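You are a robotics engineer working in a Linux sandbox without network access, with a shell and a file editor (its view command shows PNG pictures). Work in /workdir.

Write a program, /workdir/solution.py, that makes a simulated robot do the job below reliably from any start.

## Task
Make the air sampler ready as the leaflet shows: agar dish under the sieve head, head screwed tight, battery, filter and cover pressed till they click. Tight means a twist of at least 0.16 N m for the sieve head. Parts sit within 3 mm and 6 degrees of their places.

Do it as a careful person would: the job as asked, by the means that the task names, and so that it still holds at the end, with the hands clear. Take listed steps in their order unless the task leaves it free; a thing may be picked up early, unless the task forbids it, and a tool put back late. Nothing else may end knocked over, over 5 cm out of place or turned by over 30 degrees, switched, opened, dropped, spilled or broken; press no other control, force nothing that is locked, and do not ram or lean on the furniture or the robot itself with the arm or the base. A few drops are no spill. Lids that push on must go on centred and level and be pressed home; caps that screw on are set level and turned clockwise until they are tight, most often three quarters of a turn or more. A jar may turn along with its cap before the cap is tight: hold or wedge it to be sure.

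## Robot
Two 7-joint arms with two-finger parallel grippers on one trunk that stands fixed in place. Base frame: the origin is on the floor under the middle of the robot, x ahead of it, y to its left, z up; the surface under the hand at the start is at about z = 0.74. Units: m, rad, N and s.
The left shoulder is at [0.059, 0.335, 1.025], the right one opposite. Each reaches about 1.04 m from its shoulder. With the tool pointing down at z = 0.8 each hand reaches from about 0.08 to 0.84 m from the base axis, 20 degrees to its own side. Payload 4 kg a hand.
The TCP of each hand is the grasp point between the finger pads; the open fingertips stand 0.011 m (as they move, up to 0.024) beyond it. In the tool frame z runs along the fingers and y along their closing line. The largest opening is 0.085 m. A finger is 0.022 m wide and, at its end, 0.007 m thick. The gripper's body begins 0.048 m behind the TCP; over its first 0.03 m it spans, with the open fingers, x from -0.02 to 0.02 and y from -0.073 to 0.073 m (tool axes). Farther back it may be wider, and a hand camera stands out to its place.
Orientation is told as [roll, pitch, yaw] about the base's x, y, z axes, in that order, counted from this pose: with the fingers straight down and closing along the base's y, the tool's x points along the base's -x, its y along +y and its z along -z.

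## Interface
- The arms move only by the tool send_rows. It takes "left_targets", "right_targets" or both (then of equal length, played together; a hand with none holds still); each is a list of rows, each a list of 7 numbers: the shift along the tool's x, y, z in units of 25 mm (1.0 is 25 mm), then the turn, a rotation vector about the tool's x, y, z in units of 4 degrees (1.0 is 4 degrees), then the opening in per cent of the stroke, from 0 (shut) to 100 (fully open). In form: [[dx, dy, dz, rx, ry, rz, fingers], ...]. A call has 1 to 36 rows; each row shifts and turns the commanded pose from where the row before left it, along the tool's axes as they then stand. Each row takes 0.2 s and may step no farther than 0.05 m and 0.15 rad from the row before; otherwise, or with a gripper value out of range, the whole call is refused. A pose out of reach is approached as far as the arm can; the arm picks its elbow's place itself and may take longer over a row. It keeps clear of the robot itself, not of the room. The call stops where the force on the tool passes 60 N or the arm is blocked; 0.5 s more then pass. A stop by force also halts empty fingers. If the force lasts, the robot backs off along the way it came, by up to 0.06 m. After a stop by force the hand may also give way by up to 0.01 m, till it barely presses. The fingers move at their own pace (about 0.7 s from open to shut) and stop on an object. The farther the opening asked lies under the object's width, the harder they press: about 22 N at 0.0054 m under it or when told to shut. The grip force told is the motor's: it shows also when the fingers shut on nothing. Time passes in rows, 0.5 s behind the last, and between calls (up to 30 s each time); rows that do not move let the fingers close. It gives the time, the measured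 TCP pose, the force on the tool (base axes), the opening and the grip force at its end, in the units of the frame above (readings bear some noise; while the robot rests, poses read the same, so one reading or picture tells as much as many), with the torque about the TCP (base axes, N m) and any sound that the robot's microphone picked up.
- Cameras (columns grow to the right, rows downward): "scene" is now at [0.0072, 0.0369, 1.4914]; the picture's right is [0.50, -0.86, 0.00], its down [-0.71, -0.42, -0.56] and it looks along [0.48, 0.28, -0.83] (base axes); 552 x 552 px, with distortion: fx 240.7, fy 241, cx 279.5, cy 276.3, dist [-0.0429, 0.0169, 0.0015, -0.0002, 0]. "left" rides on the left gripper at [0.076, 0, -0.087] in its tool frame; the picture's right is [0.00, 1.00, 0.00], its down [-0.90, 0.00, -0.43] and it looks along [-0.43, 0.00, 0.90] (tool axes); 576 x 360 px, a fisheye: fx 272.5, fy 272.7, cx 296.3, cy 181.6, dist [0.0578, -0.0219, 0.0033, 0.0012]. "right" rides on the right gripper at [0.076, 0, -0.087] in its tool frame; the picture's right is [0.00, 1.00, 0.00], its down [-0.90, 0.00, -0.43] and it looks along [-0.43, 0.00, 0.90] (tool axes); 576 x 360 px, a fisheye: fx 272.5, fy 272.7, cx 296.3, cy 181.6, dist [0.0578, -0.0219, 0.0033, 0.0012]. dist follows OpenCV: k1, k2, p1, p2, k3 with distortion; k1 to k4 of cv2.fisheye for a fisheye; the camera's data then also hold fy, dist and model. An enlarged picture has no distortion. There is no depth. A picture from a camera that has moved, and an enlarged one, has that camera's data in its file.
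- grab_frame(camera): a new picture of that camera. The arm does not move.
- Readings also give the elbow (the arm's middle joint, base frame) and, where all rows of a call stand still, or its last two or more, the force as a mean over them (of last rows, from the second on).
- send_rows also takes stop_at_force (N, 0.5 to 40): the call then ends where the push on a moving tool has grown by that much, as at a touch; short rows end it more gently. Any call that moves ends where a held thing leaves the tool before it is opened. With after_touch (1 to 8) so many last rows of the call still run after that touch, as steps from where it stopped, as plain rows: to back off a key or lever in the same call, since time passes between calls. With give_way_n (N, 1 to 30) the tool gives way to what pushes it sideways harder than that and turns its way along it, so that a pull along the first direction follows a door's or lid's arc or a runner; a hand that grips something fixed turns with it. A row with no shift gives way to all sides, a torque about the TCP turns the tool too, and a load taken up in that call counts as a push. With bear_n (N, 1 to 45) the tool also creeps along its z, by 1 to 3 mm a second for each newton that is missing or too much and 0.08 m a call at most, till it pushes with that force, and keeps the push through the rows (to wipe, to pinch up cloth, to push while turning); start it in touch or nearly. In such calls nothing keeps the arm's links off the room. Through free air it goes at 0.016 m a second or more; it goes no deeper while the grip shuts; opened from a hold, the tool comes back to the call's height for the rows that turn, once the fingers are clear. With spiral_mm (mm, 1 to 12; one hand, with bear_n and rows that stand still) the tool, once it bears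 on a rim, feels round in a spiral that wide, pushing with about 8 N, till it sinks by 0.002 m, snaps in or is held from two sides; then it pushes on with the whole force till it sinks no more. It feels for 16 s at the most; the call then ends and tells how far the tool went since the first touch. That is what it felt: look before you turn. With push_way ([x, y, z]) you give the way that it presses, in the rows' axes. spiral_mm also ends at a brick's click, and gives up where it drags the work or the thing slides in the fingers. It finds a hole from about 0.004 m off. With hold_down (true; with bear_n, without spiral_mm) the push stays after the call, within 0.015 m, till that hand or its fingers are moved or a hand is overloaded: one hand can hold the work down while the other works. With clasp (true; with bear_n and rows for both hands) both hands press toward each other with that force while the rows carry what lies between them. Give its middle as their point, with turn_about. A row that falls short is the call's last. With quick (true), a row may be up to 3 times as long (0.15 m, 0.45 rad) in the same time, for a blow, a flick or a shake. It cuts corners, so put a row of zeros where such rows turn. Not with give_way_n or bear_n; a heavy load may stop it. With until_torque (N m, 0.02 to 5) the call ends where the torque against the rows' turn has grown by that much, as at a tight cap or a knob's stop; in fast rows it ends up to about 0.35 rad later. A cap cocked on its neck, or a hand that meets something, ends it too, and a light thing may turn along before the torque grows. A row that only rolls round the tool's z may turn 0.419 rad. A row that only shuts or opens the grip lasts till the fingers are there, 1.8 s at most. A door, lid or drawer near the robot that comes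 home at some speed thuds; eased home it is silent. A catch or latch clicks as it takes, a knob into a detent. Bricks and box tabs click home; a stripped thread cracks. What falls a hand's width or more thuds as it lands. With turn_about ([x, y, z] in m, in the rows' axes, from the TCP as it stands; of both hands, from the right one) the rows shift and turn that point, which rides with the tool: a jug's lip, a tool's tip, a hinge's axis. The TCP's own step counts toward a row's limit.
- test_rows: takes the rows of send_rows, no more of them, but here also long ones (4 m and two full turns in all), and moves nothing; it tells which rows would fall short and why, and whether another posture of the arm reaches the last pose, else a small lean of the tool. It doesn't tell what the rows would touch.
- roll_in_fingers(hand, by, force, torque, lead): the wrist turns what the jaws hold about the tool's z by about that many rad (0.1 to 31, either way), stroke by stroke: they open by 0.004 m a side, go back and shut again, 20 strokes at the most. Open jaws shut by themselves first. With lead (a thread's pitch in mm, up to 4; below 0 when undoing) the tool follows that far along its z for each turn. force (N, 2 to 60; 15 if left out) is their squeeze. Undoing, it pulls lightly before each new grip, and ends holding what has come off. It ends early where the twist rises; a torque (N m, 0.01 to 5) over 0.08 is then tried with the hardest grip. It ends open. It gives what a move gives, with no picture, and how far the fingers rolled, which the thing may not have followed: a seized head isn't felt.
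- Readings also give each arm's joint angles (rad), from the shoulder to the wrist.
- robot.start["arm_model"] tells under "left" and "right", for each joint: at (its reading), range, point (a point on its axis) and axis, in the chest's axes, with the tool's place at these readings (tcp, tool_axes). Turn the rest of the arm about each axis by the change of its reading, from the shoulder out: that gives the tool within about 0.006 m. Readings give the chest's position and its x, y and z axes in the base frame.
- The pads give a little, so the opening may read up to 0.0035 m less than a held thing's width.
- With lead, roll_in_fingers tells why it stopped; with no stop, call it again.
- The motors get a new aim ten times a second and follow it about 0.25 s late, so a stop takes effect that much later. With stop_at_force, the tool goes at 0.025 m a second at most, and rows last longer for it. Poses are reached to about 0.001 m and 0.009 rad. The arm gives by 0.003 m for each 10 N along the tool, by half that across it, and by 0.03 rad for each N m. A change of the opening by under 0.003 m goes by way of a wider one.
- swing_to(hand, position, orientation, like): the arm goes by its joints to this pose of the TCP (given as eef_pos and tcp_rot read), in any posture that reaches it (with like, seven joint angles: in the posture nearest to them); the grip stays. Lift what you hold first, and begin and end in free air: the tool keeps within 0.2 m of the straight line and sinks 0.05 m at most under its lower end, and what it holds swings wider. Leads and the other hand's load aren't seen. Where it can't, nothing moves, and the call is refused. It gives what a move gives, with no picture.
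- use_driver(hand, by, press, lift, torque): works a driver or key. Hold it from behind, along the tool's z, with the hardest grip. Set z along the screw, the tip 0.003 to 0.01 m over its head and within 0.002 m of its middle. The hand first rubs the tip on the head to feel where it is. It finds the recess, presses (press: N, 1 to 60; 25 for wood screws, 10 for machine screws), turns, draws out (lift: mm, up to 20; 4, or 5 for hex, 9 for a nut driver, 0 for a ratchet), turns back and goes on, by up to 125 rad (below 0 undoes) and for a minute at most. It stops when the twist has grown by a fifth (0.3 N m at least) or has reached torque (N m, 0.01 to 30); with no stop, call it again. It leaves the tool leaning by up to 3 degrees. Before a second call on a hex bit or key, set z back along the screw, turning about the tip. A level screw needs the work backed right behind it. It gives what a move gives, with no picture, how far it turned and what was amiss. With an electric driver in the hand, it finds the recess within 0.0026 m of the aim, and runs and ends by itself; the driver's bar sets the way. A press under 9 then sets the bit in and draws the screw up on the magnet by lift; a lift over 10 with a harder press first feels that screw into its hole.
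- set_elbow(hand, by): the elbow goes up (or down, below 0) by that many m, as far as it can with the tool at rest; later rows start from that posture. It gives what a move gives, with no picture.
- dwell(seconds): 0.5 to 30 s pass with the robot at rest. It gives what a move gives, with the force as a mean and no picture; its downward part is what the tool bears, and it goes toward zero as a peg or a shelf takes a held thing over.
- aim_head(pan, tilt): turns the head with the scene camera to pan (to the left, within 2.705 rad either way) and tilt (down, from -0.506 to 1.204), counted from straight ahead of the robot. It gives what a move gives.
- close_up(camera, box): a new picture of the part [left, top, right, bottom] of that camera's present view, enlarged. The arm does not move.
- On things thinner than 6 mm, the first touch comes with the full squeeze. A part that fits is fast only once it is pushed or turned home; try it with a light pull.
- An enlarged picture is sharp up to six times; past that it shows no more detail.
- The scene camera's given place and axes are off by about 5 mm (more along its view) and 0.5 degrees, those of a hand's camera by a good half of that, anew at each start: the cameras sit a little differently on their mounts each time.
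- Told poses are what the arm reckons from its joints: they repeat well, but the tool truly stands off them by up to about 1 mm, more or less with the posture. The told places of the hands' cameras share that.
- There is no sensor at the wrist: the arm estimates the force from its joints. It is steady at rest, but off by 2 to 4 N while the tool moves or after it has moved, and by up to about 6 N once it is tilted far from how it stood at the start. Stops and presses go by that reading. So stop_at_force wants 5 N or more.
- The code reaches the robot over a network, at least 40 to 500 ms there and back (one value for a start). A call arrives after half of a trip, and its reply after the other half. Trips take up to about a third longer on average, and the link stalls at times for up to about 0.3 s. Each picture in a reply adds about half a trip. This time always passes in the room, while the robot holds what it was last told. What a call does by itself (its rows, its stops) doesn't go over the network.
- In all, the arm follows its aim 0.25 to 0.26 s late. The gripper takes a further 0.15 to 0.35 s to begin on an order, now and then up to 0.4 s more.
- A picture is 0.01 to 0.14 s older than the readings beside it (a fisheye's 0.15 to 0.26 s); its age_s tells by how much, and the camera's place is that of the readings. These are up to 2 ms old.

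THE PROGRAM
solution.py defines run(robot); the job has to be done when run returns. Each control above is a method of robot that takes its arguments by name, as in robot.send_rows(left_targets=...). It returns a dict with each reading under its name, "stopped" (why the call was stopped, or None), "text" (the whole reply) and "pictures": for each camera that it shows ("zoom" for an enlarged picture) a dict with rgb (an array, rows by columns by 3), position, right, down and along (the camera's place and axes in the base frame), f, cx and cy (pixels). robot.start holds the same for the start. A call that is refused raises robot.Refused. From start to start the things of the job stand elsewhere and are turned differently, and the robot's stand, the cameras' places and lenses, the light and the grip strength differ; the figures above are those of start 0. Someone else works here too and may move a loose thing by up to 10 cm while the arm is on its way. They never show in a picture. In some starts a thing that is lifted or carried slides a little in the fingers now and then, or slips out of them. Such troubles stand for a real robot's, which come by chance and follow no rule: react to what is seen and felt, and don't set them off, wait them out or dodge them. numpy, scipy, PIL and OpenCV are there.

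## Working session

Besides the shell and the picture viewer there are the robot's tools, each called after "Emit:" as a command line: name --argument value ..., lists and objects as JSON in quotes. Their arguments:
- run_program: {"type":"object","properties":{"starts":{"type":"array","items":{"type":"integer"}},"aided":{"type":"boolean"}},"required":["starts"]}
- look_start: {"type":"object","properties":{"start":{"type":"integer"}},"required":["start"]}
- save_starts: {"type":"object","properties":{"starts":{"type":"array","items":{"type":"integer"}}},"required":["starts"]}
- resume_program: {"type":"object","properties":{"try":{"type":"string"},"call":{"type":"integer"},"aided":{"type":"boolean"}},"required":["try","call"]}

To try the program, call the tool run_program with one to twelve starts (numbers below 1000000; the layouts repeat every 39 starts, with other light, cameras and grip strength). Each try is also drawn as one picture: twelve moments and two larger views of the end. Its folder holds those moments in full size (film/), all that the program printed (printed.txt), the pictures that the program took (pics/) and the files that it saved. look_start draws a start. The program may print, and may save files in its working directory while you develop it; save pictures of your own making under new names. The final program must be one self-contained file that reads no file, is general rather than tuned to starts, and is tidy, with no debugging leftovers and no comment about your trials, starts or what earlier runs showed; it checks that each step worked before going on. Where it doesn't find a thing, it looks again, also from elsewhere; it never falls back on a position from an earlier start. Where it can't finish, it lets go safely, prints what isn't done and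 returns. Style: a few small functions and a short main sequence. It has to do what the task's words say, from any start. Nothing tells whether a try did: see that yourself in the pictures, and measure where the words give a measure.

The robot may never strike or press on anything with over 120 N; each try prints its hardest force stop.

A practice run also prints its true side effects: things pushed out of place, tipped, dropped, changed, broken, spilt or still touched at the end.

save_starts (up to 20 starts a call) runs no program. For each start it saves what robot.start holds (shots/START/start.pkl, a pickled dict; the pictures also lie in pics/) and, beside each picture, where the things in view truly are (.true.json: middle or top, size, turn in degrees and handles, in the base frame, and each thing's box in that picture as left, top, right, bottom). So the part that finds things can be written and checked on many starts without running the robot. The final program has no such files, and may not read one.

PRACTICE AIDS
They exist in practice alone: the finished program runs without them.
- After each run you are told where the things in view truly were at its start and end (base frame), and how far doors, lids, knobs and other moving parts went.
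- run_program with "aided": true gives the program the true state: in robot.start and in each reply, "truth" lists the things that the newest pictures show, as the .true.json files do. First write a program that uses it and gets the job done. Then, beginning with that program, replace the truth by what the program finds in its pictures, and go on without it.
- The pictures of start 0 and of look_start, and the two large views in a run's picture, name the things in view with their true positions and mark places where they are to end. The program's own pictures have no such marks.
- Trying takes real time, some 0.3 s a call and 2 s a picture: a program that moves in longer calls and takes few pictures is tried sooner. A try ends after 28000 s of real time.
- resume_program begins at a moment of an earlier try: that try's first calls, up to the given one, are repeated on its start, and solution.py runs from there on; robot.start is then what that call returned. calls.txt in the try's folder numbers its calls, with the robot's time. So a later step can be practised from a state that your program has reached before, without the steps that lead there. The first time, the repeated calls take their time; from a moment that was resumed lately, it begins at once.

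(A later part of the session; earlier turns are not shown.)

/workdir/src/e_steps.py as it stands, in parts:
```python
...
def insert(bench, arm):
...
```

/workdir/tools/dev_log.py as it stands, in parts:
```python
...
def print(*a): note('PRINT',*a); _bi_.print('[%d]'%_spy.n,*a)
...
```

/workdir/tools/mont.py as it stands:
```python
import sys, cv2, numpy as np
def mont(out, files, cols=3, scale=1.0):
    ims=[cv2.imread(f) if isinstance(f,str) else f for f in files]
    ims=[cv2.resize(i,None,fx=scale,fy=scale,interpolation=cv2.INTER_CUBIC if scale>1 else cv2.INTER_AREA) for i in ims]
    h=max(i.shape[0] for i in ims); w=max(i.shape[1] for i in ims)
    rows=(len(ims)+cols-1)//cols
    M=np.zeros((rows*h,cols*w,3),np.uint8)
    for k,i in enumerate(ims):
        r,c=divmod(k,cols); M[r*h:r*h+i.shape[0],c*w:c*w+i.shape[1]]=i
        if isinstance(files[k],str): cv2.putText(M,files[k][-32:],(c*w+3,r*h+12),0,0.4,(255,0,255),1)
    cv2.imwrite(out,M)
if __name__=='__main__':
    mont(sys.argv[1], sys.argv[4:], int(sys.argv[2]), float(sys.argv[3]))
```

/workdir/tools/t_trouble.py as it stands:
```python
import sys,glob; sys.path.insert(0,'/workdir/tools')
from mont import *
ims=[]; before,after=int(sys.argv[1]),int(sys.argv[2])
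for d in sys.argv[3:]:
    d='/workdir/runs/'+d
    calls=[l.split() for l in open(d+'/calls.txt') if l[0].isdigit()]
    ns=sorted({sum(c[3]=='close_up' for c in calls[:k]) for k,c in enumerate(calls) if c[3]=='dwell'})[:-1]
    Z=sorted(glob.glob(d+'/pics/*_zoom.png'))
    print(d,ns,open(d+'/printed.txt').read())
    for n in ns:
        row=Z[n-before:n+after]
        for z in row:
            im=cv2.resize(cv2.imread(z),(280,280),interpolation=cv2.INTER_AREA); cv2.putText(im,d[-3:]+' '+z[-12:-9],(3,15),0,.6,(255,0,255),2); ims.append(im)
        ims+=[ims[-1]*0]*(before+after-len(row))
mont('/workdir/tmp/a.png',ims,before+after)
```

View /workdir/tmp/a.png

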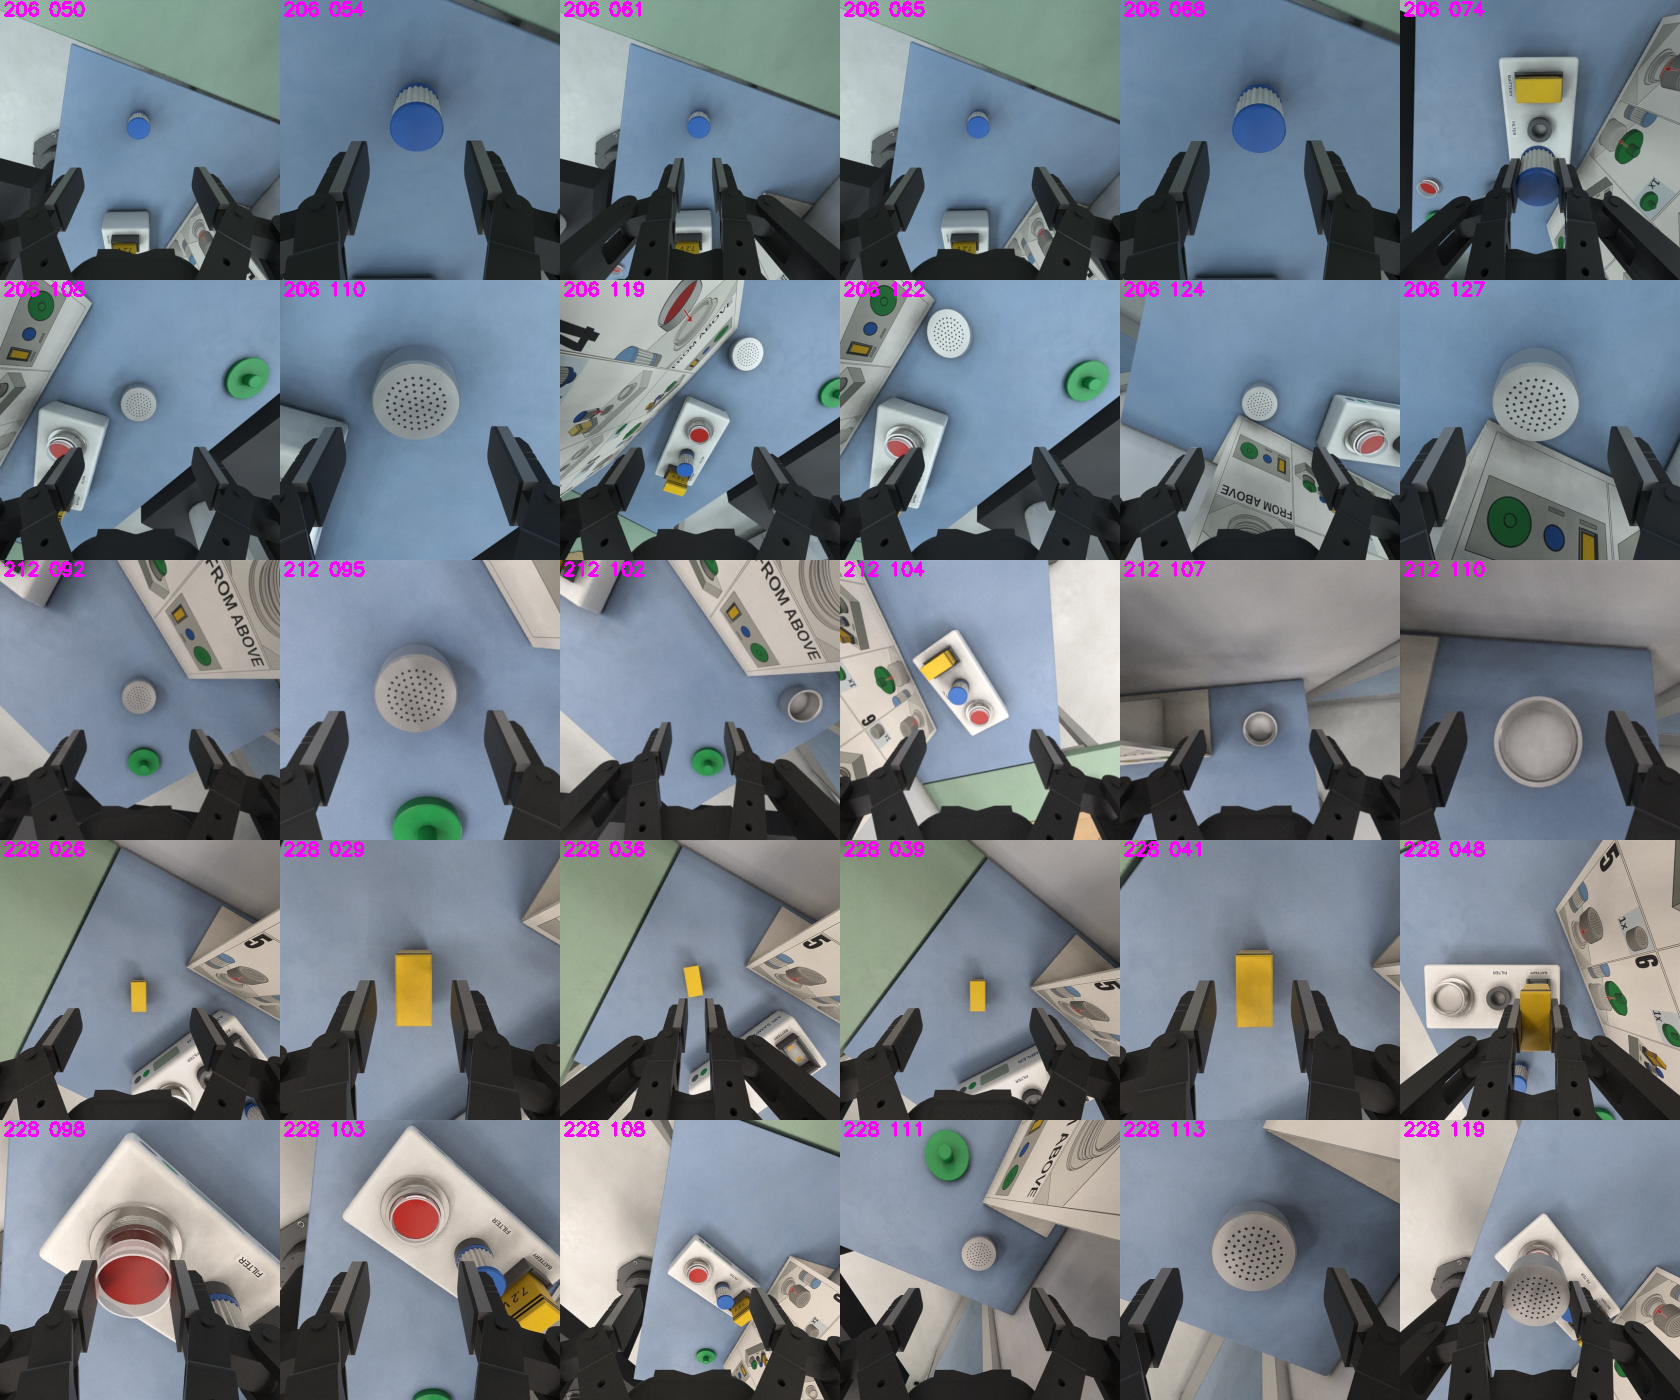

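```bash
cd /workdir; python3 tools/final.py; cp solution.py tmp/final_v3.py; rm -rf tmp/src_v3; cp -r src tmp/src_v3
```

```text
unused run
1379 lines; longest 118
```

Emit:
run_program --starts '[234,235,236,237,238,239,240,241,243,244,246,247]'

```text
start 234: the program ran to its end; ended at 340 s after 172 calls; force stops 0; side effects: none; picture: runs/039_start234/film.png
truly, at the start (base frame, m): air sampler middle [0.442, 0.315, 0.772], turned -66.0 degrees; agar dish middle [0.307, 0.207, 0.747], turned 32.0 degrees; battery pack middle [0.495, 0.627, 0.765], turned -16.0 degrees; exhaust filter middle [0.335, 0.548, 0.764], turned 86.0 degrees; sieve head middle [0.306, 0.315, 0.756], turned 169.0 degrees; dust cover middle [0.405, 0.125, 0.753], turned 119.0 degrees; leaflet middle [0.616, 0.342, 0.887], turned -90.0 degrees
truly, at the end (base frame, m): air sampler middle [0.442, 0.315, 0.772], turned -66.0 degrees; agar dish middle [0.465, 0.265, 0.807], turned 35.0 degrees; battery pack middle [0.414, 0.377, 0.814], turned -66.0 degrees; exhaust filter middle [0.437, 0.326, 0.814], turned 80.0 degrees; sieve head middle [0.465, 0.265, 0.808], turned 162.0 degrees; dust cover middle [0.465, 0.265, 0.831], turned 122.0 degrees; tin middle [0.178, 0.88, 0.748], turned -90.0 degrees; logger middle [0.108, 0.955, 0.748], turned -6.0 degrees
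Trouble: the filter is no longer where it was
The air sampler is ready.

start 235: the program ran to its end; ended at 411 s after 190 calls; force stops 0; side effects: none; picture: runs/039_start235/film.png
truly, at the start (base frame, m): air sampler middle [0.364, 0.406, 0.772], turned -69.0 degrees; agar dish middle [0.226, 0.614, 0.747], turned -118.0 degrees; battery pack middle [0.39, 0.601, 0.765], turned -9.0 degrees; exhaust filter middle [0.473, 0.642, 0.764], turned 86.0 degrees; sieve head middle [0.426, 0.218, 0.756], turned 77.0 degrees; dust cover middle [0.295, 0.236, 0.753], turned -110.0 degrees; leaflet middle [0.566, 0.392, 0.887], turned -91.0 degrees
truly, at the end (base frame, m): air sampler middle [0.364, 0.406, 0.772], turned -69.0 degrees; agar dish middle [0.384, 0.355, 0.807], turned -116.0 degrees; battery pack middle [0.34, 0.47, 0.813], turned -69.0 degrees; exhaust filter middle [0.36, 0.418, 0.814], turned 87.0 degrees; sieve head middle [0.383, 0.355, 0.808], turned 77.0 degrees; dust cover middle [0.383, 0.355, 0.831], turned -113.0 degrees; tin middle [0.128, 0.93, 0.748], turned -90.0 degrees
truly, parts that move: sample box right lid wing turns from 90 (shut) to 0 (open) degrees: 0 at the start, 0 to 0 on the way, 0 at the end; sample box right back ear turns from 90 (shut) to 0 (open) degrees: 0 at the start, 0 to 0 on the way, 0 at the end
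Trouble: stopped in row 5 (left hand): the held thing left the tool; the commanded pose is now the measured one
The air sampler is ready.

start 236: the program ran to its end; ended at 303 s after 163 calls; force stops 0; side effects: none; picture: runs/039_start236/film.png
truly, at the start (base frame, m): air sampler middle [0.407, 0.376, 0.772], turned 29.0 degrees; agar dish middle [0.35, 0.198, 0.747], turned 79.0 degrees; battery pack middle [0.337, 0.593, 0.765], turned -126.0 degrees; exhaust filter middle [0.481, 0.567, 0.764], turned -127.0 degrees; sieve head middle [0.449, 0.226, 0.756], turned -88.0 degrees; dust cover middle [0.379, 0.112, 0.753], turned 35.0 degrees; leaflet middle [0.609, 0.367, 0.887], turned -91.0 degrees
truly, at the end (base frame, m): air sampler middle [0.407, 0.376, 0.772], turned 29.0 degrees; agar dish middle [0.456, 0.403, 0.807], turned 75.0 degrees; battery pack middle [0.348, 0.343, 0.814], turned -151.0 degrees; exhaust filter middle [0.397, 0.371, 0.814], turned -178.0 degrees; sieve head middle [0.455, 0.403, 0.808], turned -93.0 degrees; dust cover middle [0.455, 0.403, 0.831], turned 35.0 degrees; tin middle [0.178, 0.88, 0.748], turned -90.0 degrees; logger middle [0.108, 0.955, 0.748], turned -6.0 degrees
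The air sampler is ready.

start 237: the program ran to its end; ended at 322 s after 163 calls; force stops 0; side effects: none; picture: runs/039_start237/film.png
truly, at the start (base frame, m): air sampler middle [0.345, 0.317, 0.772], turned -32.0 degrees; agar dish middle [0.434, 0.185, 0.747], turned 82.0 degrees; battery pack middle [0.306, 0.491, 0.765], turned -122.0 degrees; exhaust filter middle [0.289, 0.554, 0.764], turned 172.0 degrees; sieve head middle [0.319, 0.096, 0.756], turned 141.0 degrees; dust cover middle [0.442, 0.089, 0.753], turned 60.0 degrees; leaflet middle [0.549, 0.395, 0.887], turned -88.0 degrees
truly, at the end (base frame, m): air sampler middle [0.345, 0.317, 0.772], turned -32.0 degrees; agar dish middle [0.392, 0.288, 0.807], turned 79.0 degrees; battery pack middle [0.287, 0.353, 0.814], turned 148.0 degrees; exhaust filter middle [0.335, 0.324, 0.814], turned 172.0 degrees; sieve head middle [0.392, 0.288, 0.808], turned 146.0 degrees; dust cover middle [0.392, 0.288, 0.831], turned 62.0 degrees; tin middle [0.128, 0.88, 0.748], turned -90.0 degrees
The air sampler is ready.

start 238: the program ran to its end; ended at 408 s after 197 calls; force stops 0; side effects: none; picture: runs/039_start238/film.png
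truly, at the start (base frame, m): air sampler middle [0.617, -0.002, 0.772], turned 112.0 degrees; agar dish middle [0.553, -0.269, 0.747], turned 81.0 degrees; battery pack middle [0.711, 0.099, 0.765], turned 138.0 degrees; exhaust filter middle [0.763, 0.076, 0.764], turned -80.0 degrees; sieve head middle [0.564, -0.167, 0.756], turned 31.0 degrees; dust cover middle [0.425, -0.172, 0.753], turned -14.0 degrees; leaflet middle [0.831, -0.074, 0.887], turned -135.0 degrees
truly, at the end (base frame, m): air sampler middle [0.616, -0.002, 0.772], turned 112.0 degrees; agar dish middle [0.596, 0.049, 0.807], turned 83.0 degrees; battery pack middle [0.642, -0.066, 0.813], turned 111.0 degrees; exhaust filter middle [0.621, -0.014, 0.814], turned -75.0 degrees; sieve head middle [0.596, 0.049, 0.808], turned 5.0 degrees; dust cover middle [0.596, 0.049, 0.831], turned -18.0 degrees
Trouble: stopped in row 5 (left hand): the held thing left the tool; the commanded pose is now the measured one
Trouble: stopped in row 5 (left hand): the held thing left the tool; the commanded pose is now the measured one
The air sampler is ready.

start 239: the program ran to its end; ended at 348 s after 183 calls; force stops 0; side effects: none; picture: runs/039_start239/film.png
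truly, at the start (base frame, m): air sampler middle [0.409, 0.281, 0.772], turned 87.0 degrees; agar dish middle [0.349, 0.074, 0.747], turned -5.0 degrees; battery pack middle [0.523, 0.55, 0.765], turned 163.0 degrees; exhaust filter middle [0.405, 0.448, 0.764], turned -88.0 degrees; sieve head middle [0.518, 0.233, 0.756], turned 123.0 degrees; dust cover middle [0.486, 0.121, 0.753], turned -105.0 degrees; leaflet middle [0.664, 0.31, 0.887], turned -90.0 degrees; tin middle [0.228, 0.83, 0.748], turned -90.0 degrees
truly, at the end (base frame, m): air sampler middle [0.409, 0.281, 0.772], turned 87.0 degrees; agar dish middle [0.412, 0.337, 0.807], turned -7.0 degrees; battery pack middle [0.406, 0.213, 0.814], turned 87.0 degrees; exhaust filter middle [0.408, 0.269, 0.814], turned -51.0 degrees; sieve head middle [0.412, 0.336, 0.808], turned 125.0 degrees; dust cover middle [0.412, 0.336, 0.831], turned -101.0 degrees; tin middle [0.228, 0.83, 0.748], turned -90.0 degrees; logger middle [0.158, 0.905, 0.748], turned -6.0 degrees
The air sampler is ready.

start 240: the program ran to its end; ended at 438 s after 173 calls; force stops 0; side effects: none; picture: runs/039_start240/film.png
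truly, at the start (base frame, m): air sampler middle [0.641, -0.113, 0.772], turned -131.0 degrees; agar dish middle [0.546, -0.049, 0.747], turned 11.0 degrees; battery pack middle [0.603, 0.036, 0.765], turned 72.0 degrees; exhaust filter middle [0.696, 0.165, 0.764], turned 156.0 degrees; sieve head middle [0.531, -0.342, 0.756], turned -49.0 degrees; dust cover middle [0.386, -0.263, 0.753], turned -37.0 degrees; leaflet middle [0.759, -0.179, 0.887], turned -135.0 degrees
truly, at the end (base frame, m): air sampler middle [0.64, -0.113, 0.772], turned -131.0 degrees; agar dish middle [0.605, -0.155, 0.807], turned 9.0 degrees; battery pack middle [0.685, -0.062, 0.814], turned 49.0 degrees; exhaust filter middle [0.648, -0.104, 0.814], turned 156.0 degrees; sieve head middle [0.604, -0.155, 0.808], turned -101.0 degrees; dust cover middle [0.604, -0.155, 0.831], turned -40.0 degrees
The air sampler is ready.

start 241: the program ran to its end; ended at 393 s after 177 calls; force stops 0; side effects: none; picture: runs/039_start241/film.png
truly, at the start (base frame, m): air sampler middle [0.597, -0.102, 0.772], turned 90.0 degrees; agar dish middle [0.384, -0.198, 0.747], turned 163.0 degrees; battery pack middle [0.703, 0.067, 0.765], turned 133.0 degrees; exhaust filter middle [0.732, 0.034, 0.764], turned -133.0 degrees; sieve head middle [0.458, -0.221, 0.756], turned 44.0 degrees; dust cover middle [0.384, -0.321, 0.753], turned -63.0 degrees; leaflet middle [0.771, -0.209, 0.887], turned -130.0 degrees
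truly, at the end (base frame, m): air sampler middle [0.597, -0.102, 0.772], turned 90.0 degrees; battery pack middle [0.597, -0.17, 0.813], turned 90.0 degrees; exhaust filter middle [0.597, -0.114, 0.814], turned -143.0 degrees; sieve head middle [0.597, -0.047, 0.808], turned 44.0 degrees; dust cover middle [0.597, -0.047, 0.831], turned -24.0 degrees
The air sampler is ready.

start 243: the program ran to its end; ended at 380 s after 165 calls; force stops 0; side effects: none; picture: runs/039_start243/film.png
truly, at the start (base frame, m): air sampler middle [0.66, 0.126, 0.772], turned 7.0 degrees; agar dish middle [0.553, 0.222, 0.747], turned -87.0 degrees; battery pack middle [0.805, 0.355, 0.765], turned 128.0 degrees; exhaust filter middle [0.761, 0.235, 0.764], turned 180.0 degrees; sieve head middle [0.544, -0.057, 0.756], turned 154.0 degrees; dust cover middle [0.47, 0.005, 0.753], turned -22.0 degrees; leaflet middle [0.759, -0.038, 0.887], turned -135.0 degrees
truly, at the end (base frame, m): air sampler middle [0.66, 0.126, 0.772], turned 7.0 degrees; agar dish middle [0.715, 0.132, 0.807], turned -91.0 degrees; battery pack middle [0.592, 0.118, 0.815], turned 6.0 degrees; exhaust filter middle [0.648, 0.124, 0.814], turned -172.0 degrees; sieve head middle [0.715, 0.132, 0.808], turned 154.0 degrees; dust cover middle [0.715, 0.132, 0.831], turned -75.0 degrees
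truly, parts that move: sample box right back ear turns from 90 (shut) to 0 (open) degrees: 0 at the start, 0 to 0 on the way, 0 at the end; sample box right lid wing turns from 90 (shut) to 0 (open) degrees: 0 at the start, 0 to 0 on the way, 0 at the end; sample box right side turns from 90 (shut) to 0 (open) degrees: 0 at the start, 0 to 0 on the way, 0 at the end
The air sampler is ready.

start 244: the program ran to its end; ended at 342 s after 173 calls; force stops 0; side effects: none; picture: runs/039_start244/film.png
truly, at the start (base frame, m): air sampler middle [0.679, 0.244, 0.772], turned 26.0 degrees; agar dish middle [0.451, -0.002, 0.747], turned 136.0 degrees; battery pack middle [0.574, 0.116, 0.765], turned 41.0 degrees; exhaust filter middle [0.794, 0.068, 0.764], turned 119.0 degrees; sieve head middle [0.501, 0.098, 0.756], turned -129.0 degrees; dust cover middle [0.342, -0.135, 0.753], turned -102.0 degrees; leaflet middle [0.629, -0.127, 0.887], turned -137.0 degrees
truly, at the end (base frame, m): air sampler middle [0.679, 0.244, 0.772], turned 26.0 degrees; agar dish middle [0.729, 0.267, 0.807], turned -168.0 degrees; battery pack middle [0.617, 0.214, 0.813], turned 26.0 degrees; exhaust filter middle [0.668, 0.238, 0.814], turned 74.0 degrees; sieve head middle [0.728, 0.267, 0.808], turned -124.0 degrees; dust cover middle [0.728, 0.267, 0.831], turned -38.0 degrees; leaflet middle [0.629, -0.127, 0.887], turned -137.0 degrees
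Trouble: the filter is no longer where it was
The air sampler is ready.

start 246: the program ran to its end; ended at 331 s after 164 calls; force stops 0; side effects: none; picture: runs/039_start246/film.png
truly, at the start (base frame, m): air sampler middle [0.433, 0.366, 0.772], turned -126.0 degrees; agar dish middle [0.496, 0.103, 0.747], turned 59.0 degrees; battery pack middle [0.29, 0.27, 0.765], turned 167.0 degrees; exhaust filter middle [0.491, 0.545, 0.764], turned -173.0 degrees; sieve head middle [0.414, 0.059, 0.756], turned -173.0 degrees; dust cover middle [0.325, 0.133, 0.753], turned -38.0 degrees; leaflet middle [0.614, 0.305, 0.887], turned -89.0 degrees; tin middle [0.178, 0.83, 0.748], turned -90.0 degrees
truly, at the end (base frame, m): air sampler middle [0.433, 0.366, 0.772], turned -126.0 degrees; agar dish middle [0.4, 0.322, 0.807], turned 63.0 degrees; battery pack middle [0.473, 0.421, 0.814], turned -126.0 degrees; exhaust filter middle [0.44, 0.376, 0.814], turned -170.0 degrees; sieve head middle [0.4, 0.322, 0.808], turned -176.0 degrees; dust cover middle [0.4, 0.322, 0.831], turned -35.0 degrees; tin middle [0.178, 0.83, 0.748], turned -90.0 degrees; logger middle [0.108, 0.905, 0.748], turned -6.0 degrees; desiccant middle [0.248, 0.9, 0.748], turned 7.0 degrees
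The air sampler is ready.

start 247: the program ran to its end; ended at 366 s after 166 calls; force stops 0; side effects: none; picture: runs/039_start247/film.png
truly, at the start (base frame, m): air sampler middle [0.694, 0.104, 0.772], turned -144.0 degrees; agar dish middle [0.354, 0.001, 0.747], turned -2.0 degrees; battery pack middle [0.606, 0.169, 0.765], turned -118.0 degrees; exhaust filter middle [0.658, 0.21, 0.764], turned -42.0 degrees; sieve head middle [0.507, 0.021, 0.756], turned -144.0 degrees; dust cover middle [0.452, -0.068, 0.753], turned -13.0 degrees; leaflet middle [0.724, -0.073, 0.887], turned -135.0 degrees
truly, at the end (base frame, m): air sampler middle [0.694, 0.104, 0.772], turned -144.0 degrees; agar dish middle [0.65, 0.071, 0.807], turned -5.0 degrees; battery pack middle [0.749, 0.143, 0.815], turned 36.0 degrees; exhaust filter middle [0.703, 0.111, 0.814], turned 64.0 degrees; sieve head middle [0.649, 0.072, 0.808], turned -140.0 degrees; dust cover middle [0.649, 0.072, 0.831], turned -16.0 degrees
The air sampler is ready.
```

```bash
cd /workdir/tools; python3 t_trouble.py 2 3 039_start234 039_start244 039_start235 039_start238; cd ../runs; python3 - <<'E'
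import sys,glob; sys.path.insert(0,'/workdir/tools')
from mont import *
Z=sorted(glob.glob('039_start241/pics/*_zoom.png'))[-18:]
ims=[]
for z in Z:
    im=cv2.resize(cv2.imread(z),(220,220),interpolation=cv2.INTER_AREA); cv2.putText(im,z[-12:-9],(3,15),0,.6,(255,0,255),2); ims.append(im)
mont('/workdir/tmp/b.png',ims,6)
a=cv2.imread('/workdir/tmp/a.png'); cv2.imwrite('/workdir/tmp/a.png',cv2.resize(a,None,fx=.8,fy=.8,interpolation=cv2.INTER_AREA))
E
```

```text
/workdir/runs/039_start234 [15] Trouble: the filter is no longer where it was
The air sampler is ready.

/workdir/runs/039_start244 [15] Trouble: the filter is no longer where it was
The air sampler is ready.

/workdir/runs/039_start235 [9] Trouble: stopped in row 5 (left hand): the held thing left the tool; the commanded pose is now the measured one
The air sampler is ready.

/workdir/runs/039_start238 [9, 18] Trouble: stopped in row 5 (left hand): the held thing left the tool; the commanded pose is now the measured one
Trouble: stopped in row 5 (left hand): the held thing left the tool; the commanded pose is now the measured one
The air sampler is ready.
```

View /workdir/tmp/a.png

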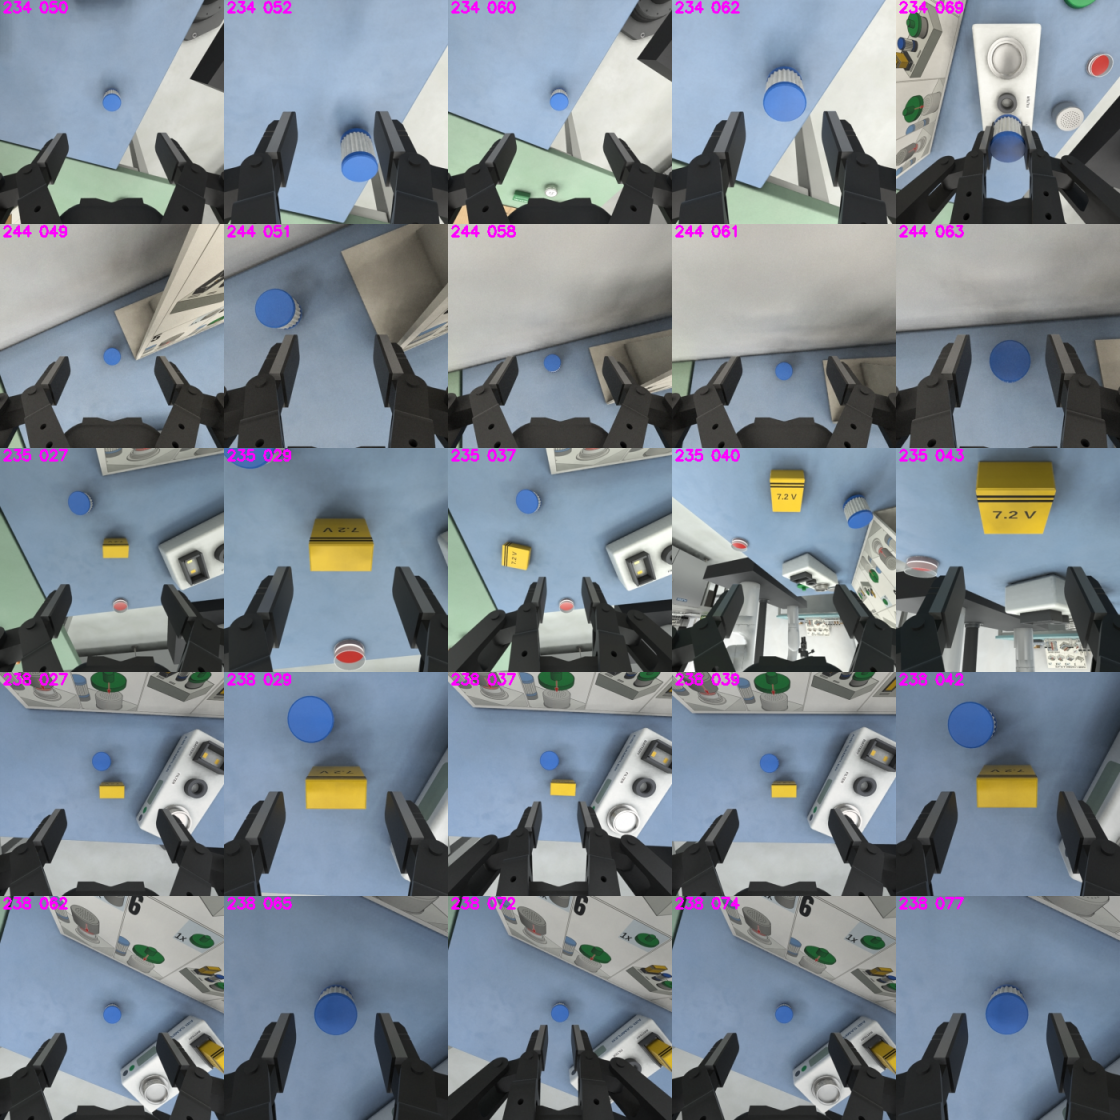

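View /workdir/tmp/b.png

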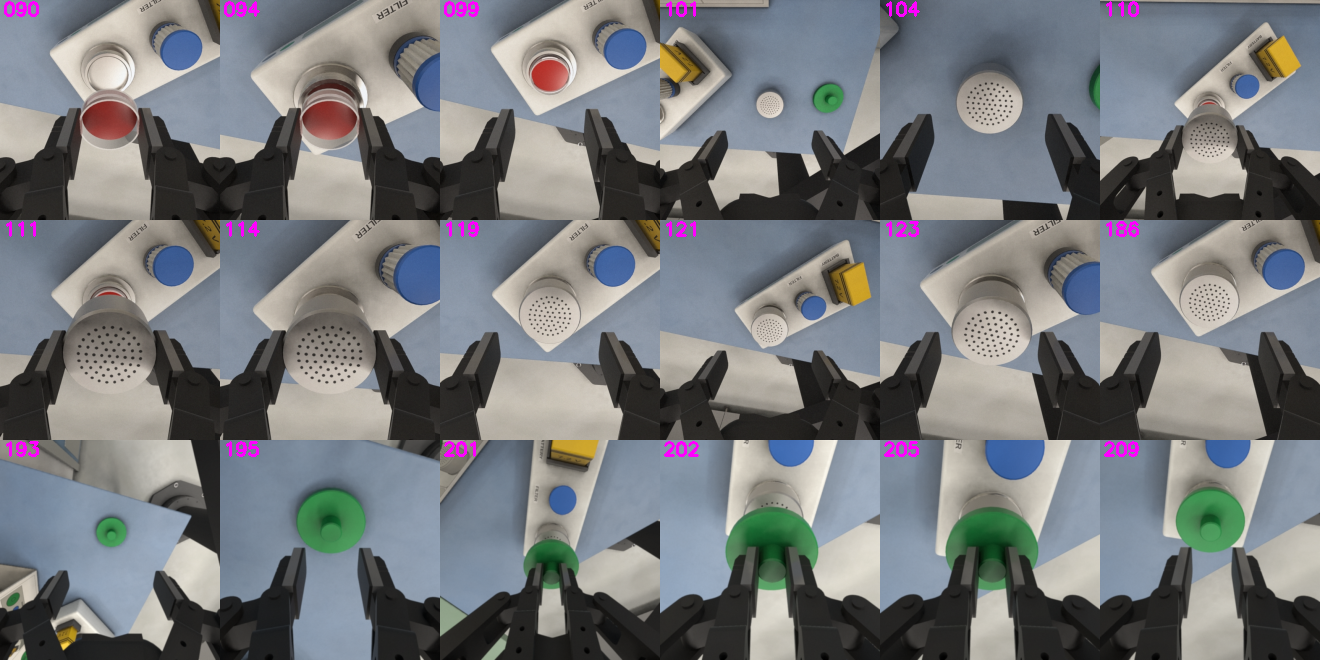

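Emit:
run_program --starts '[3908,3911,3914,3915,3916,3917,3918,3919,3920,3921,3922,3923]'

```text
start 3908: the program ran to its end; ended at 375 s after 172 calls; force stops 0; side effects: none; picture: runs/040_start3908/film.png
truly, at the start (base frame, m): air sampler middle [0.634, -0.049, 0.772], turned -167.0 degrees; agar dish middle [0.48, -0.015, 0.747], turned 140.0 degrees; battery pack middle [0.577, 0.096, 0.765], turned 102.0 degrees; exhaust filter middle [0.791, 0.065, 0.764], turned 25.0 degrees; sieve head middle [0.547, -0.232, 0.756], turned 38.0 degrees; dust cover middle [0.381, -0.265, 0.753], turned -108.0 degrees; leaflet middle [0.759, -0.179, 0.887], turned -135.0 degrees
truly, at the end (base frame, m): air sampler middle [0.634, -0.049, 0.772], turned -167.0 degrees; agar dish middle [0.581, -0.061, 0.807], turned 143.0 degrees; battery pack middle [0.7, -0.034, 0.814], turned 12.0 degrees; exhaust filter middle [0.646, -0.046, 0.814], turned 29.0 degrees; sieve head middle [0.58, -0.061, 0.808], turned -1.0 degrees; dust cover middle [0.58, -0.061, 0.831], turned -105.0 degrees
The air sampler is ready.

start 3911: the program ran to its end; ended at 366 s after 189 calls; force stops 0; side effects: none; picture: runs/040_start3911/film.png
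truly, at the start (base frame, m): air sampler middle [0.404, 0.378, 0.772], turned -69.0 degrees; agar dish middle [0.238, 0.179, 0.747], turned -61.0 degrees; battery pack middle [0.325, 0.561, 0.765], turned 125.0 degrees; exhaust filter middle [0.325, 0.678, 0.764], turned -51.0 degrees; sieve head middle [0.375, 0.212, 0.756], turned -45.0 degrees; dust cover middle [0.267, 0.08, 0.753], turned 70.0 degrees; leaflet middle [0.564, 0.36, 0.887], turned -90.0 degrees
truly, at the end (base frame, m): air sampler middle [0.404, 0.377, 0.772], turned -70.0 degrees; agar dish middle [0.424, 0.325, 0.807], turned -81.0 degrees; battery pack middle [0.38, 0.441, 0.813], turned 110.0 degrees; exhaust filter middle [0.4, 0.388, 0.814], turned -51.0 degrees; sieve head middle [0.423, 0.326, 0.808], turned -43.0 degrees; dust cover middle [0.423, 0.326, 0.831], turned 66.0 degrees; tin middle [0.128, 0.88, 0.748], turned -90.0 degrees; logger middle [0.058, 0.955, 0.748], turned -6.0 degrees
truly, parts that move: sample box right lid wing turns from 90 (shut) to 0 (open) degrees: 0 at the start, 0 to 0 on the way, 0 at the end; sample box right back ear turns from 90 (shut) to 0 (open) degrees: 0 at the start, 0 to 0 on the way, 0 at the end; sample box right side turns from 90 (shut) to 0 (open) degrees: 0 at the start, 0 to 0 on the way, 0 at the end
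The air sampler is ready.

start 3914: the program ran to its end; ended at 420 s after 171 calls; force stops 0; side effects: none; picture: runs/040_start3914/film.png
truly, at the start (base frame, m): air sampler middle [0.319, 0.406, 0.772], turned -91.0 degrees; agar dish middle [0.3, 0.1, 0.747], turned 77.0 degrees; battery pack middle [0.276, 0.579, 0.765], turned 173.0 degrees; exhaust filter middle [0.462, 0.636, 0.764], turned -136.0 degrees; sieve head middle [0.341, 0.229, 0.756], turned -57.0 degrees; dust cover middle [0.433, 0.089, 0.753], turned -111.0 degrees; leaflet middle [0.553, 0.323, 0.887], turned -90.0 degrees
truly, at the end (base frame, m): air sampler middle [0.319, 0.406, 0.772], turned -91.0 degrees; agar dish middle [0.319, 0.351, 0.807], turned 127.0 degrees; battery pack middle [0.32, 0.474, 0.813], turned -91.0 degrees; exhaust filter middle [0.319, 0.418, 0.814], turned 110.0 degrees; sieve head middle [0.318, 0.351, 0.808], turned -68.0 degrees; dust cover middle [0.318, 0.351, 0.831], turned -162.0 degrees; tin middle [0.128, 0.83, 0.748], turned -90.0 degrees; logger middle [0.058, 0.905, 0.748], turned -6.0 degrees; desiccant middle [0.198, 0.9, 0.748], turned 7.0 degrees
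truly, parts that move: sample box right back ear turns from 90 (shut) to 0 (open) degrees: 0 at the start, 0 to 0 on the way, 0 at the end; sample box right lid wing turns from 90 (shut) to 0 (open) degrees: 0 at the start, 0 to 0 on the way, 0 at the end; sample box right side turns from 90 (shut) to 0 (open) degrees: 0 at the start, 0 to 0 on the way, 0 at the end
Trouble: the filter is no longer where it was
The air sampler is ready.

start 3915: the program ran to its end; ended at 380 s after 172 calls; force stops 0; side effects: none; picture: runs/040_start3915/film.png
truly, at the start (base frame, m): air sampler middle [0.513, -0.146, 0.772], turned 152.0 degrees; agar dish middle [0.497, -0.354, 0.747], turned -101.0 degrees; battery pack middle [0.653, 0.022, 0.765], turned -120.0 degrees; exhaust filter middle [0.708, 0.046, 0.764], turned 122.0 degrees; sieve head middle [0.572, -0.006, 0.756], turned -178.0 degrees; dust cover middle [0.342, -0.183, 0.753], turned -173.0 degrees; leaflet middle [0.775, -0.161, 0.887], turned -135.0 degrees
truly, at the end (base frame, m): air sampler middle [0.513, -0.146, 0.772], turned 152.0 degrees; agar dish middle [0.464, -0.12, 0.807], turned -102.0 degrees; battery pack middle [0.573, -0.178, 0.814], turned 152.0 degrees; exhaust filter middle [0.523, -0.152, 0.814], turned 120.0 degrees; sieve head middle [0.464, -0.12, 0.808], turned -176.0 degrees; dust cover middle [0.464, -0.12, 0.831], turned -175.0 degrees
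The air sampler is ready.

start 3916: the program ran to its end; ended at 421 s after 192 calls; force stops 0; side effects: none; picture: runs/040_start3916/film.png
truly, at the start (base frame, m): air sampler middle [0.607, -0.023, 0.772], turned -70.0 degrees; agar dish middle [0.537, -0.175, 0.747], turned -166.0 degrees; battery pack middle [0.693, 0.09, 0.765], turned -38.0 degrees; exhaust filter middle [0.737, 0.182, 0.764], turned -81.0 degrees; sieve head middle [0.484, -0.279, 0.756], turned 82.0 degrees; dust cover middle [0.411, -0.084, 0.753], turned 17.0 degrees; leaflet middle [0.759, -0.179, 0.887], turned -135.0 degrees
truly, at the end (base frame, m): air sampler middle [0.607, -0.023, 0.772], turned -70.0 degrees; agar dish middle [0.626, -0.075, 0.807], turned -165.0 degrees; battery pack middle [0.583, 0.041, 0.813], turned -70.0 degrees; exhaust filter middle [0.603, -0.012, 0.814], turned -81.0 degrees; sieve head middle [0.626, -0.075, 0.808], turned 52.0 degrees; dust cover middle [0.626, -0.075, 0.831], turned 16.0 degrees
The air sampler is ready.

start 3917: the program ran to its end; ended at 439 s after 177 calls; force stops 0; side effects: none; picture: runs/040_start3917/film.png
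truly, at the start (base frame, m): air sampler middle [0.685, 0.055, 0.772], turned 62.0 degrees; agar dish middle [0.315, -0.118, 0.747], turned -80.0 degrees; battery pack middle [0.664, 0.24, 0.765], turned 29.0 degrees; exhaust filter middle [0.461, 0.035, 0.764], turned -103.0 degrees; sieve head middle [0.492, -0.172, 0.756], turned 83.0 degrees; dust cover middle [0.355, -0.205, 0.753], turned -12.0 degrees; leaflet middle [0.724, -0.144, 0.887], turned -135.0 degrees
truly, at the end (base frame, m): air sampler middle [0.685, 0.055, 0.772], turned 62.0 degrees; agar dish middle [0.711, 0.104, 0.807], turned -79.0 degrees; battery pack middle [0.652, -0.004, 0.814], turned 61.0 degrees; exhaust filter middle [0.679, 0.045, 0.814], turned -152.0 degrees; sieve head middle [0.711, 0.104, 0.808], turned 84.0 degrees; dust cover middle [0.711, 0.104, 0.831], turned 41.0 degrees
Trouble: the left fingers did not close on the part
The air sampler is ready.

start 3918: the program ran to its end; ended at 421 s after 177 calls; force stops 0; side effects: none; picture: runs/040_start3918/film.png
truly, at the start (base frame, m): air sampler middle [0.45, 0.28, 0.772], turned -23.0 degrees; agar dish middle [0.495, 0.036, 0.747], turned -87.0 degrees; battery pack middle [0.346, 0.455, 0.765], turned -119.0 degrees; exhaust filter middle [0.469, 0.57, 0.764], turned -85.0 degrees; sieve head middle [0.486, 0.117, 0.756], turned -140.0 degrees; dust cover middle [0.368, 0.017, 0.753], turned 47.0 degrees; leaflet middle [0.652, 0.305, 0.887], turned -87.0 degrees
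truly, at the end (base frame, m): air sampler middle [0.45, 0.28, 0.772], turned -23.0 degrees; agar dish middle [0.5, 0.259, 0.807], turned -80.0 degrees; battery pack middle [0.387, 0.306, 0.814], turned 157.0 degrees; exhaust filter middle [0.439, 0.285, 0.814], turned -81.0 degrees; sieve head middle [0.507, 0.173, 0.771], turned 100.0 degrees; dust cover middle [0.368, 0.017, 0.753], turned 47.0 degrees; tin middle [0.228, 0.83, 0.748], turned -90.0 degrees; logger middle [0.158, 0.905, 0.748], turned -6.0 degrees
truly, parts that move: sample box right lid wing turns from 90 (shut) to 0 (open) degrees: 0 at the start, 0 to 0 on the way, 0 at the end; sample box right back ear turns from 90 (shut) to 0 (open) degrees: 0 at the start, 0 to 0 on the way, 0 at the end; sample box right side turns from 90 (shut) to 0 (open) degrees: 0 at the start, 0 to 0 on the way, 0 at the end; sample box right front ear turns from 90 (shut) to 0 (open) degrees: -0 at the start, -0 to -0 on the way, -0 at the end; sample box lid turns from 90 (shut) to 0 (open) degrees: -0 at the start, -0 to -0 on the way, -0 at the end; sample box back wall turns from 90 (shut) to 0 (open) degrees: -0 at the start, -0 to -0 on the way, -0 at the end; sample box lid flap turns from 90 (shut) to 0 (open) degrees: 0 at the start, 0 to 0 on the way, 0 at the end
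Trouble: stopped in row 6 (left hand): the held thing left the tool; the commanded pose is now the measured one
Trouble: the head is nowhere to be seen
Trouble: the head is nowhere to be seen
Trouble: the head is nowhere to be seen
Trouble: the head is nowhere to be seen
Trouble: the head is nowhere to be seen
Trouble: the head is nowhere to be seen
Not fitted and secured: dish, head, cover

start 3919: the program ran to its end; ended at 397 s after 197 calls; force stops 0; side effects: none; picture: runs/040_start3919/film.png
truly, at the start (base frame, m): air sampler middle [0.755, 0.242, 0.772], turned 139.0 degrees; agar dish middle [0.445, -0.074, 0.747], turned 69.0 degrees; battery pack middle [0.57, 0.011, 0.765], turned 96.0 degrees; exhaust filter middle [0.704, 0.107, 0.764], turned 120.0 degrees; sieve head middle [0.66, 0.163, 0.756], turned -124.0 degrees; dust cover middle [0.336, -0.033, 0.753], turned 62.0 degrees; leaflet middle [0.709, -0.088, 0.887], turned -134.0 degrees; tin middle [0.784, 0.602, 0.748], turned -135.0 degrees
truly, at the end (base frame, m): air sampler middle [0.755, 0.242, 0.772], turned 139.0 degrees; agar dish middle [0.714, 0.277, 0.807], turned 83.0 degrees; battery pack middle [0.806, 0.197, 0.814], turned 138.0 degrees; exhaust filter middle [0.764, 0.234, 0.814], turned 130.0 degrees; sieve head middle [0.714, 0.278, 0.808], turned -126.0 degrees; dust cover middle [0.714, 0.278, 0.831], turned 59.0 degrees
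Trouble: the left fingers did not close on the part
The air sampler is ready.

start 3920: the program ran to its end; ended at 422 s after 189 calls; force stops 0; side effects: none; picture: runs/040_start3920/film.png
truly, at the start (base frame, m): air sampler middle [0.563, -0.039, 0.772], turned 123.0 degrees; agar dish middle [0.487, -0.148, 0.747], turned 150.0 degrees; battery pack middle [0.746, 0.179, 0.765], turned -175.0 degrees; exhaust filter middle [0.65, 0.103, 0.764], turned -95.0 degrees; sieve head middle [0.713, 0.03, 0.756], turned -87.0 degrees; dust cover middle [0.458, -0.243, 0.753], turned 91.0 degrees; leaflet middle [0.717, -0.154, 0.887], turned -135.0 degrees
truly, at the end (base frame, m): air sampler middle [0.563, -0.039, 0.772], turned 123.0 degrees; agar dish middle [0.533, 0.007, 0.807], turned 172.0 degrees; battery pack middle [0.6, -0.096, 0.813], turned 122.0 degrees; exhaust filter middle [0.57, -0.049, 0.814], turned 129.0 degrees; sieve head middle [0.534, 0.007, 0.808], turned -92.0 degrees; dust cover middle [0.534, 0.007, 0.831], turned 95.0 degrees
Trouble: the filter is no longer where it was
The air sampler is ready.

start 3921: the program ran to its end; ended at 392 s after 172 calls; force stops 0; side effects: none; picture: runs/040_start3921/film.png
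truly, at the start (base frame, m): air sampler middle [0.623, -0.061, 0.772], turned 32.0 degrees; agar dish middle [0.406, -0.131, 0.747], turned -56.0 degrees; battery pack middle [0.806, 0.167, 0.765], turned -34.0 degrees; exhaust filter middle [0.735, 0.114, 0.764], turned -127.0 degrees; sieve head middle [0.343, -0.216, 0.756], turned -96.0 degrees; dust cover middle [0.422, -0.318, 0.753], turned -94.0 degrees; leaflet middle [0.698, -0.207, 0.887], turned -136.0 degrees
truly, at the end (base frame, m): air sampler middle [0.623, -0.061, 0.772], turned 32.0 degrees; agar dish middle [0.671, -0.032, 0.807], turned -74.0 degrees; battery pack middle [0.565, -0.097, 0.813], turned 32.0 degrees; exhaust filter middle [0.613, -0.067, 0.814], turned -124.0 degrees; sieve head middle [0.67, -0.032, 0.808], turned -93.0 degrees; dust cover middle [0.67, -0.032, 0.831], turned -99.0 degrees
truly, parts that move: sample box right lid wing turns from 90 (shut) to 0 (open) degrees: 0 at the start, 0 to 0 on the way, 0 at the end; sample box right back ear turns from 90 (shut) to 0 (open) degrees: 0 at the start, 0 to 0 on the way, 0 at the end
The air sampler is ready.

start 3922: the program ran to its end; ended at 388 s after 180 calls; force stops 0; side effects: none; picture: runs/040_start3922/film.png
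truly, at the start (base frame, m): air sampler middle [0.517, -0.092, 0.772], turned -30.0 degrees; agar dish middle [0.57, 0.026, 0.747], turned 78.0 degrees; battery pack middle [0.643, 0.055, 0.765], turned -121.0 degrees; exhaust filter middle [0.619, 0.141, 0.764], turned 40.0 degrees; sieve head middle [0.434, -0.253, 0.756], turned -118.0 degrees; dust cover middle [0.331, -0.195, 0.753], turned 16.0 degrees; leaflet middle [0.724, -0.144, 0.887], turned -135.0 degrees
truly, at the end (base frame, m): air sampler middle [0.517, -0.092, 0.772], turned -30.0 degrees; agar dish middle [0.565, -0.119, 0.807], turned 114.0 degrees; battery pack middle [0.458, -0.058, 0.813], turned 150.0 degrees; exhaust filter middle [0.506, -0.086, 0.814], turned 28.0 degrees; sieve head middle [0.564, -0.119, 0.808], turned -99.0 degrees; dust cover middle [0.564, -0.119, 0.831], turned 18.0 degrees
Trouble: the filter is no longer where it was
The air sampler is ready.

start 3923: the program ran to its end; ended at 431 s after 185 calls; force stops 0; side effects: none; picture: runs/040_start3923/film.png
truly, at the start (base frame, m): air sampler middle [0.563, -0.144, 0.772], turned 46.0 degrees; agar dish middle [0.417, -0.282, 0.747], turned -116.0 degrees; battery pack middle [0.693, 0.132, 0.765], turned 13.0 degrees; exhaust filter middle [0.663, -0.015, 0.764], turned 49.0 degrees; sieve head middle [0.473, -0.051, 0.756], turned 113.0 degrees; dust cover middle [0.294, -0.233, 0.753], turned -108.0 degrees; leaflet middle [0.788, -0.118, 0.887], turned -138.0 degrees
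truly, at the end (base frame, m): air sampler middle [0.563, -0.144, 0.772], turned 46.0 degrees; agar dish middle [0.602, -0.104, 0.807], turned -121.0 degrees; battery pack middle [0.516, -0.192, 0.813], turned 46.0 degrees; exhaust filter middle [0.555, -0.152, 0.814], turned 53.0 degrees; sieve head middle [0.602, -0.104, 0.808], turned 109.0 degrees; dust cover middle [0.602, -0.104, 0.831], turned -104.0 degrees
Trouble: stopped in row 7 (left hand): the held thing left the tool; the commanded pose is now the measured one
The air sampler is ready.
```

```bash
cd /workdir/runs; python3 - <<'E'
import sys,glob; sys.path.insert(0,'/workdir/tools')
from mont import *
d='040_start3918'
calls=[l.split() for l in open(d+'/calls.txt') if l[0].isdigit()]
k=[i for i,c in enumerate(calls) if c[3]=='dwell'][0]; print(calls[k-2:k+2])
n=sum(c[3]=='close_up' for c in calls[:k]); Z=sorted(glob.glob(d+'/pics/*_zoom.png'))
ims=[]
for z in Z[n-2:n+6]:
    im=cv2.resize(cv2.imread(z),(400,400),interpolation=cv2.INTER_AREA); cv2.putText(im,z[-12:-9],(3,15),0,.6,(255,0,255),2); ims.append(im)
mont('/workdir/tmp/a.png',ims,4)
E
```

```text
[['77', '146.2', 's', 'send_rows'], ['78', '148.5', 's', 'send_rows'], ['79', '149.6', 's', 'dwell'], ['80', '150.6', 's', 'dwell']]
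```

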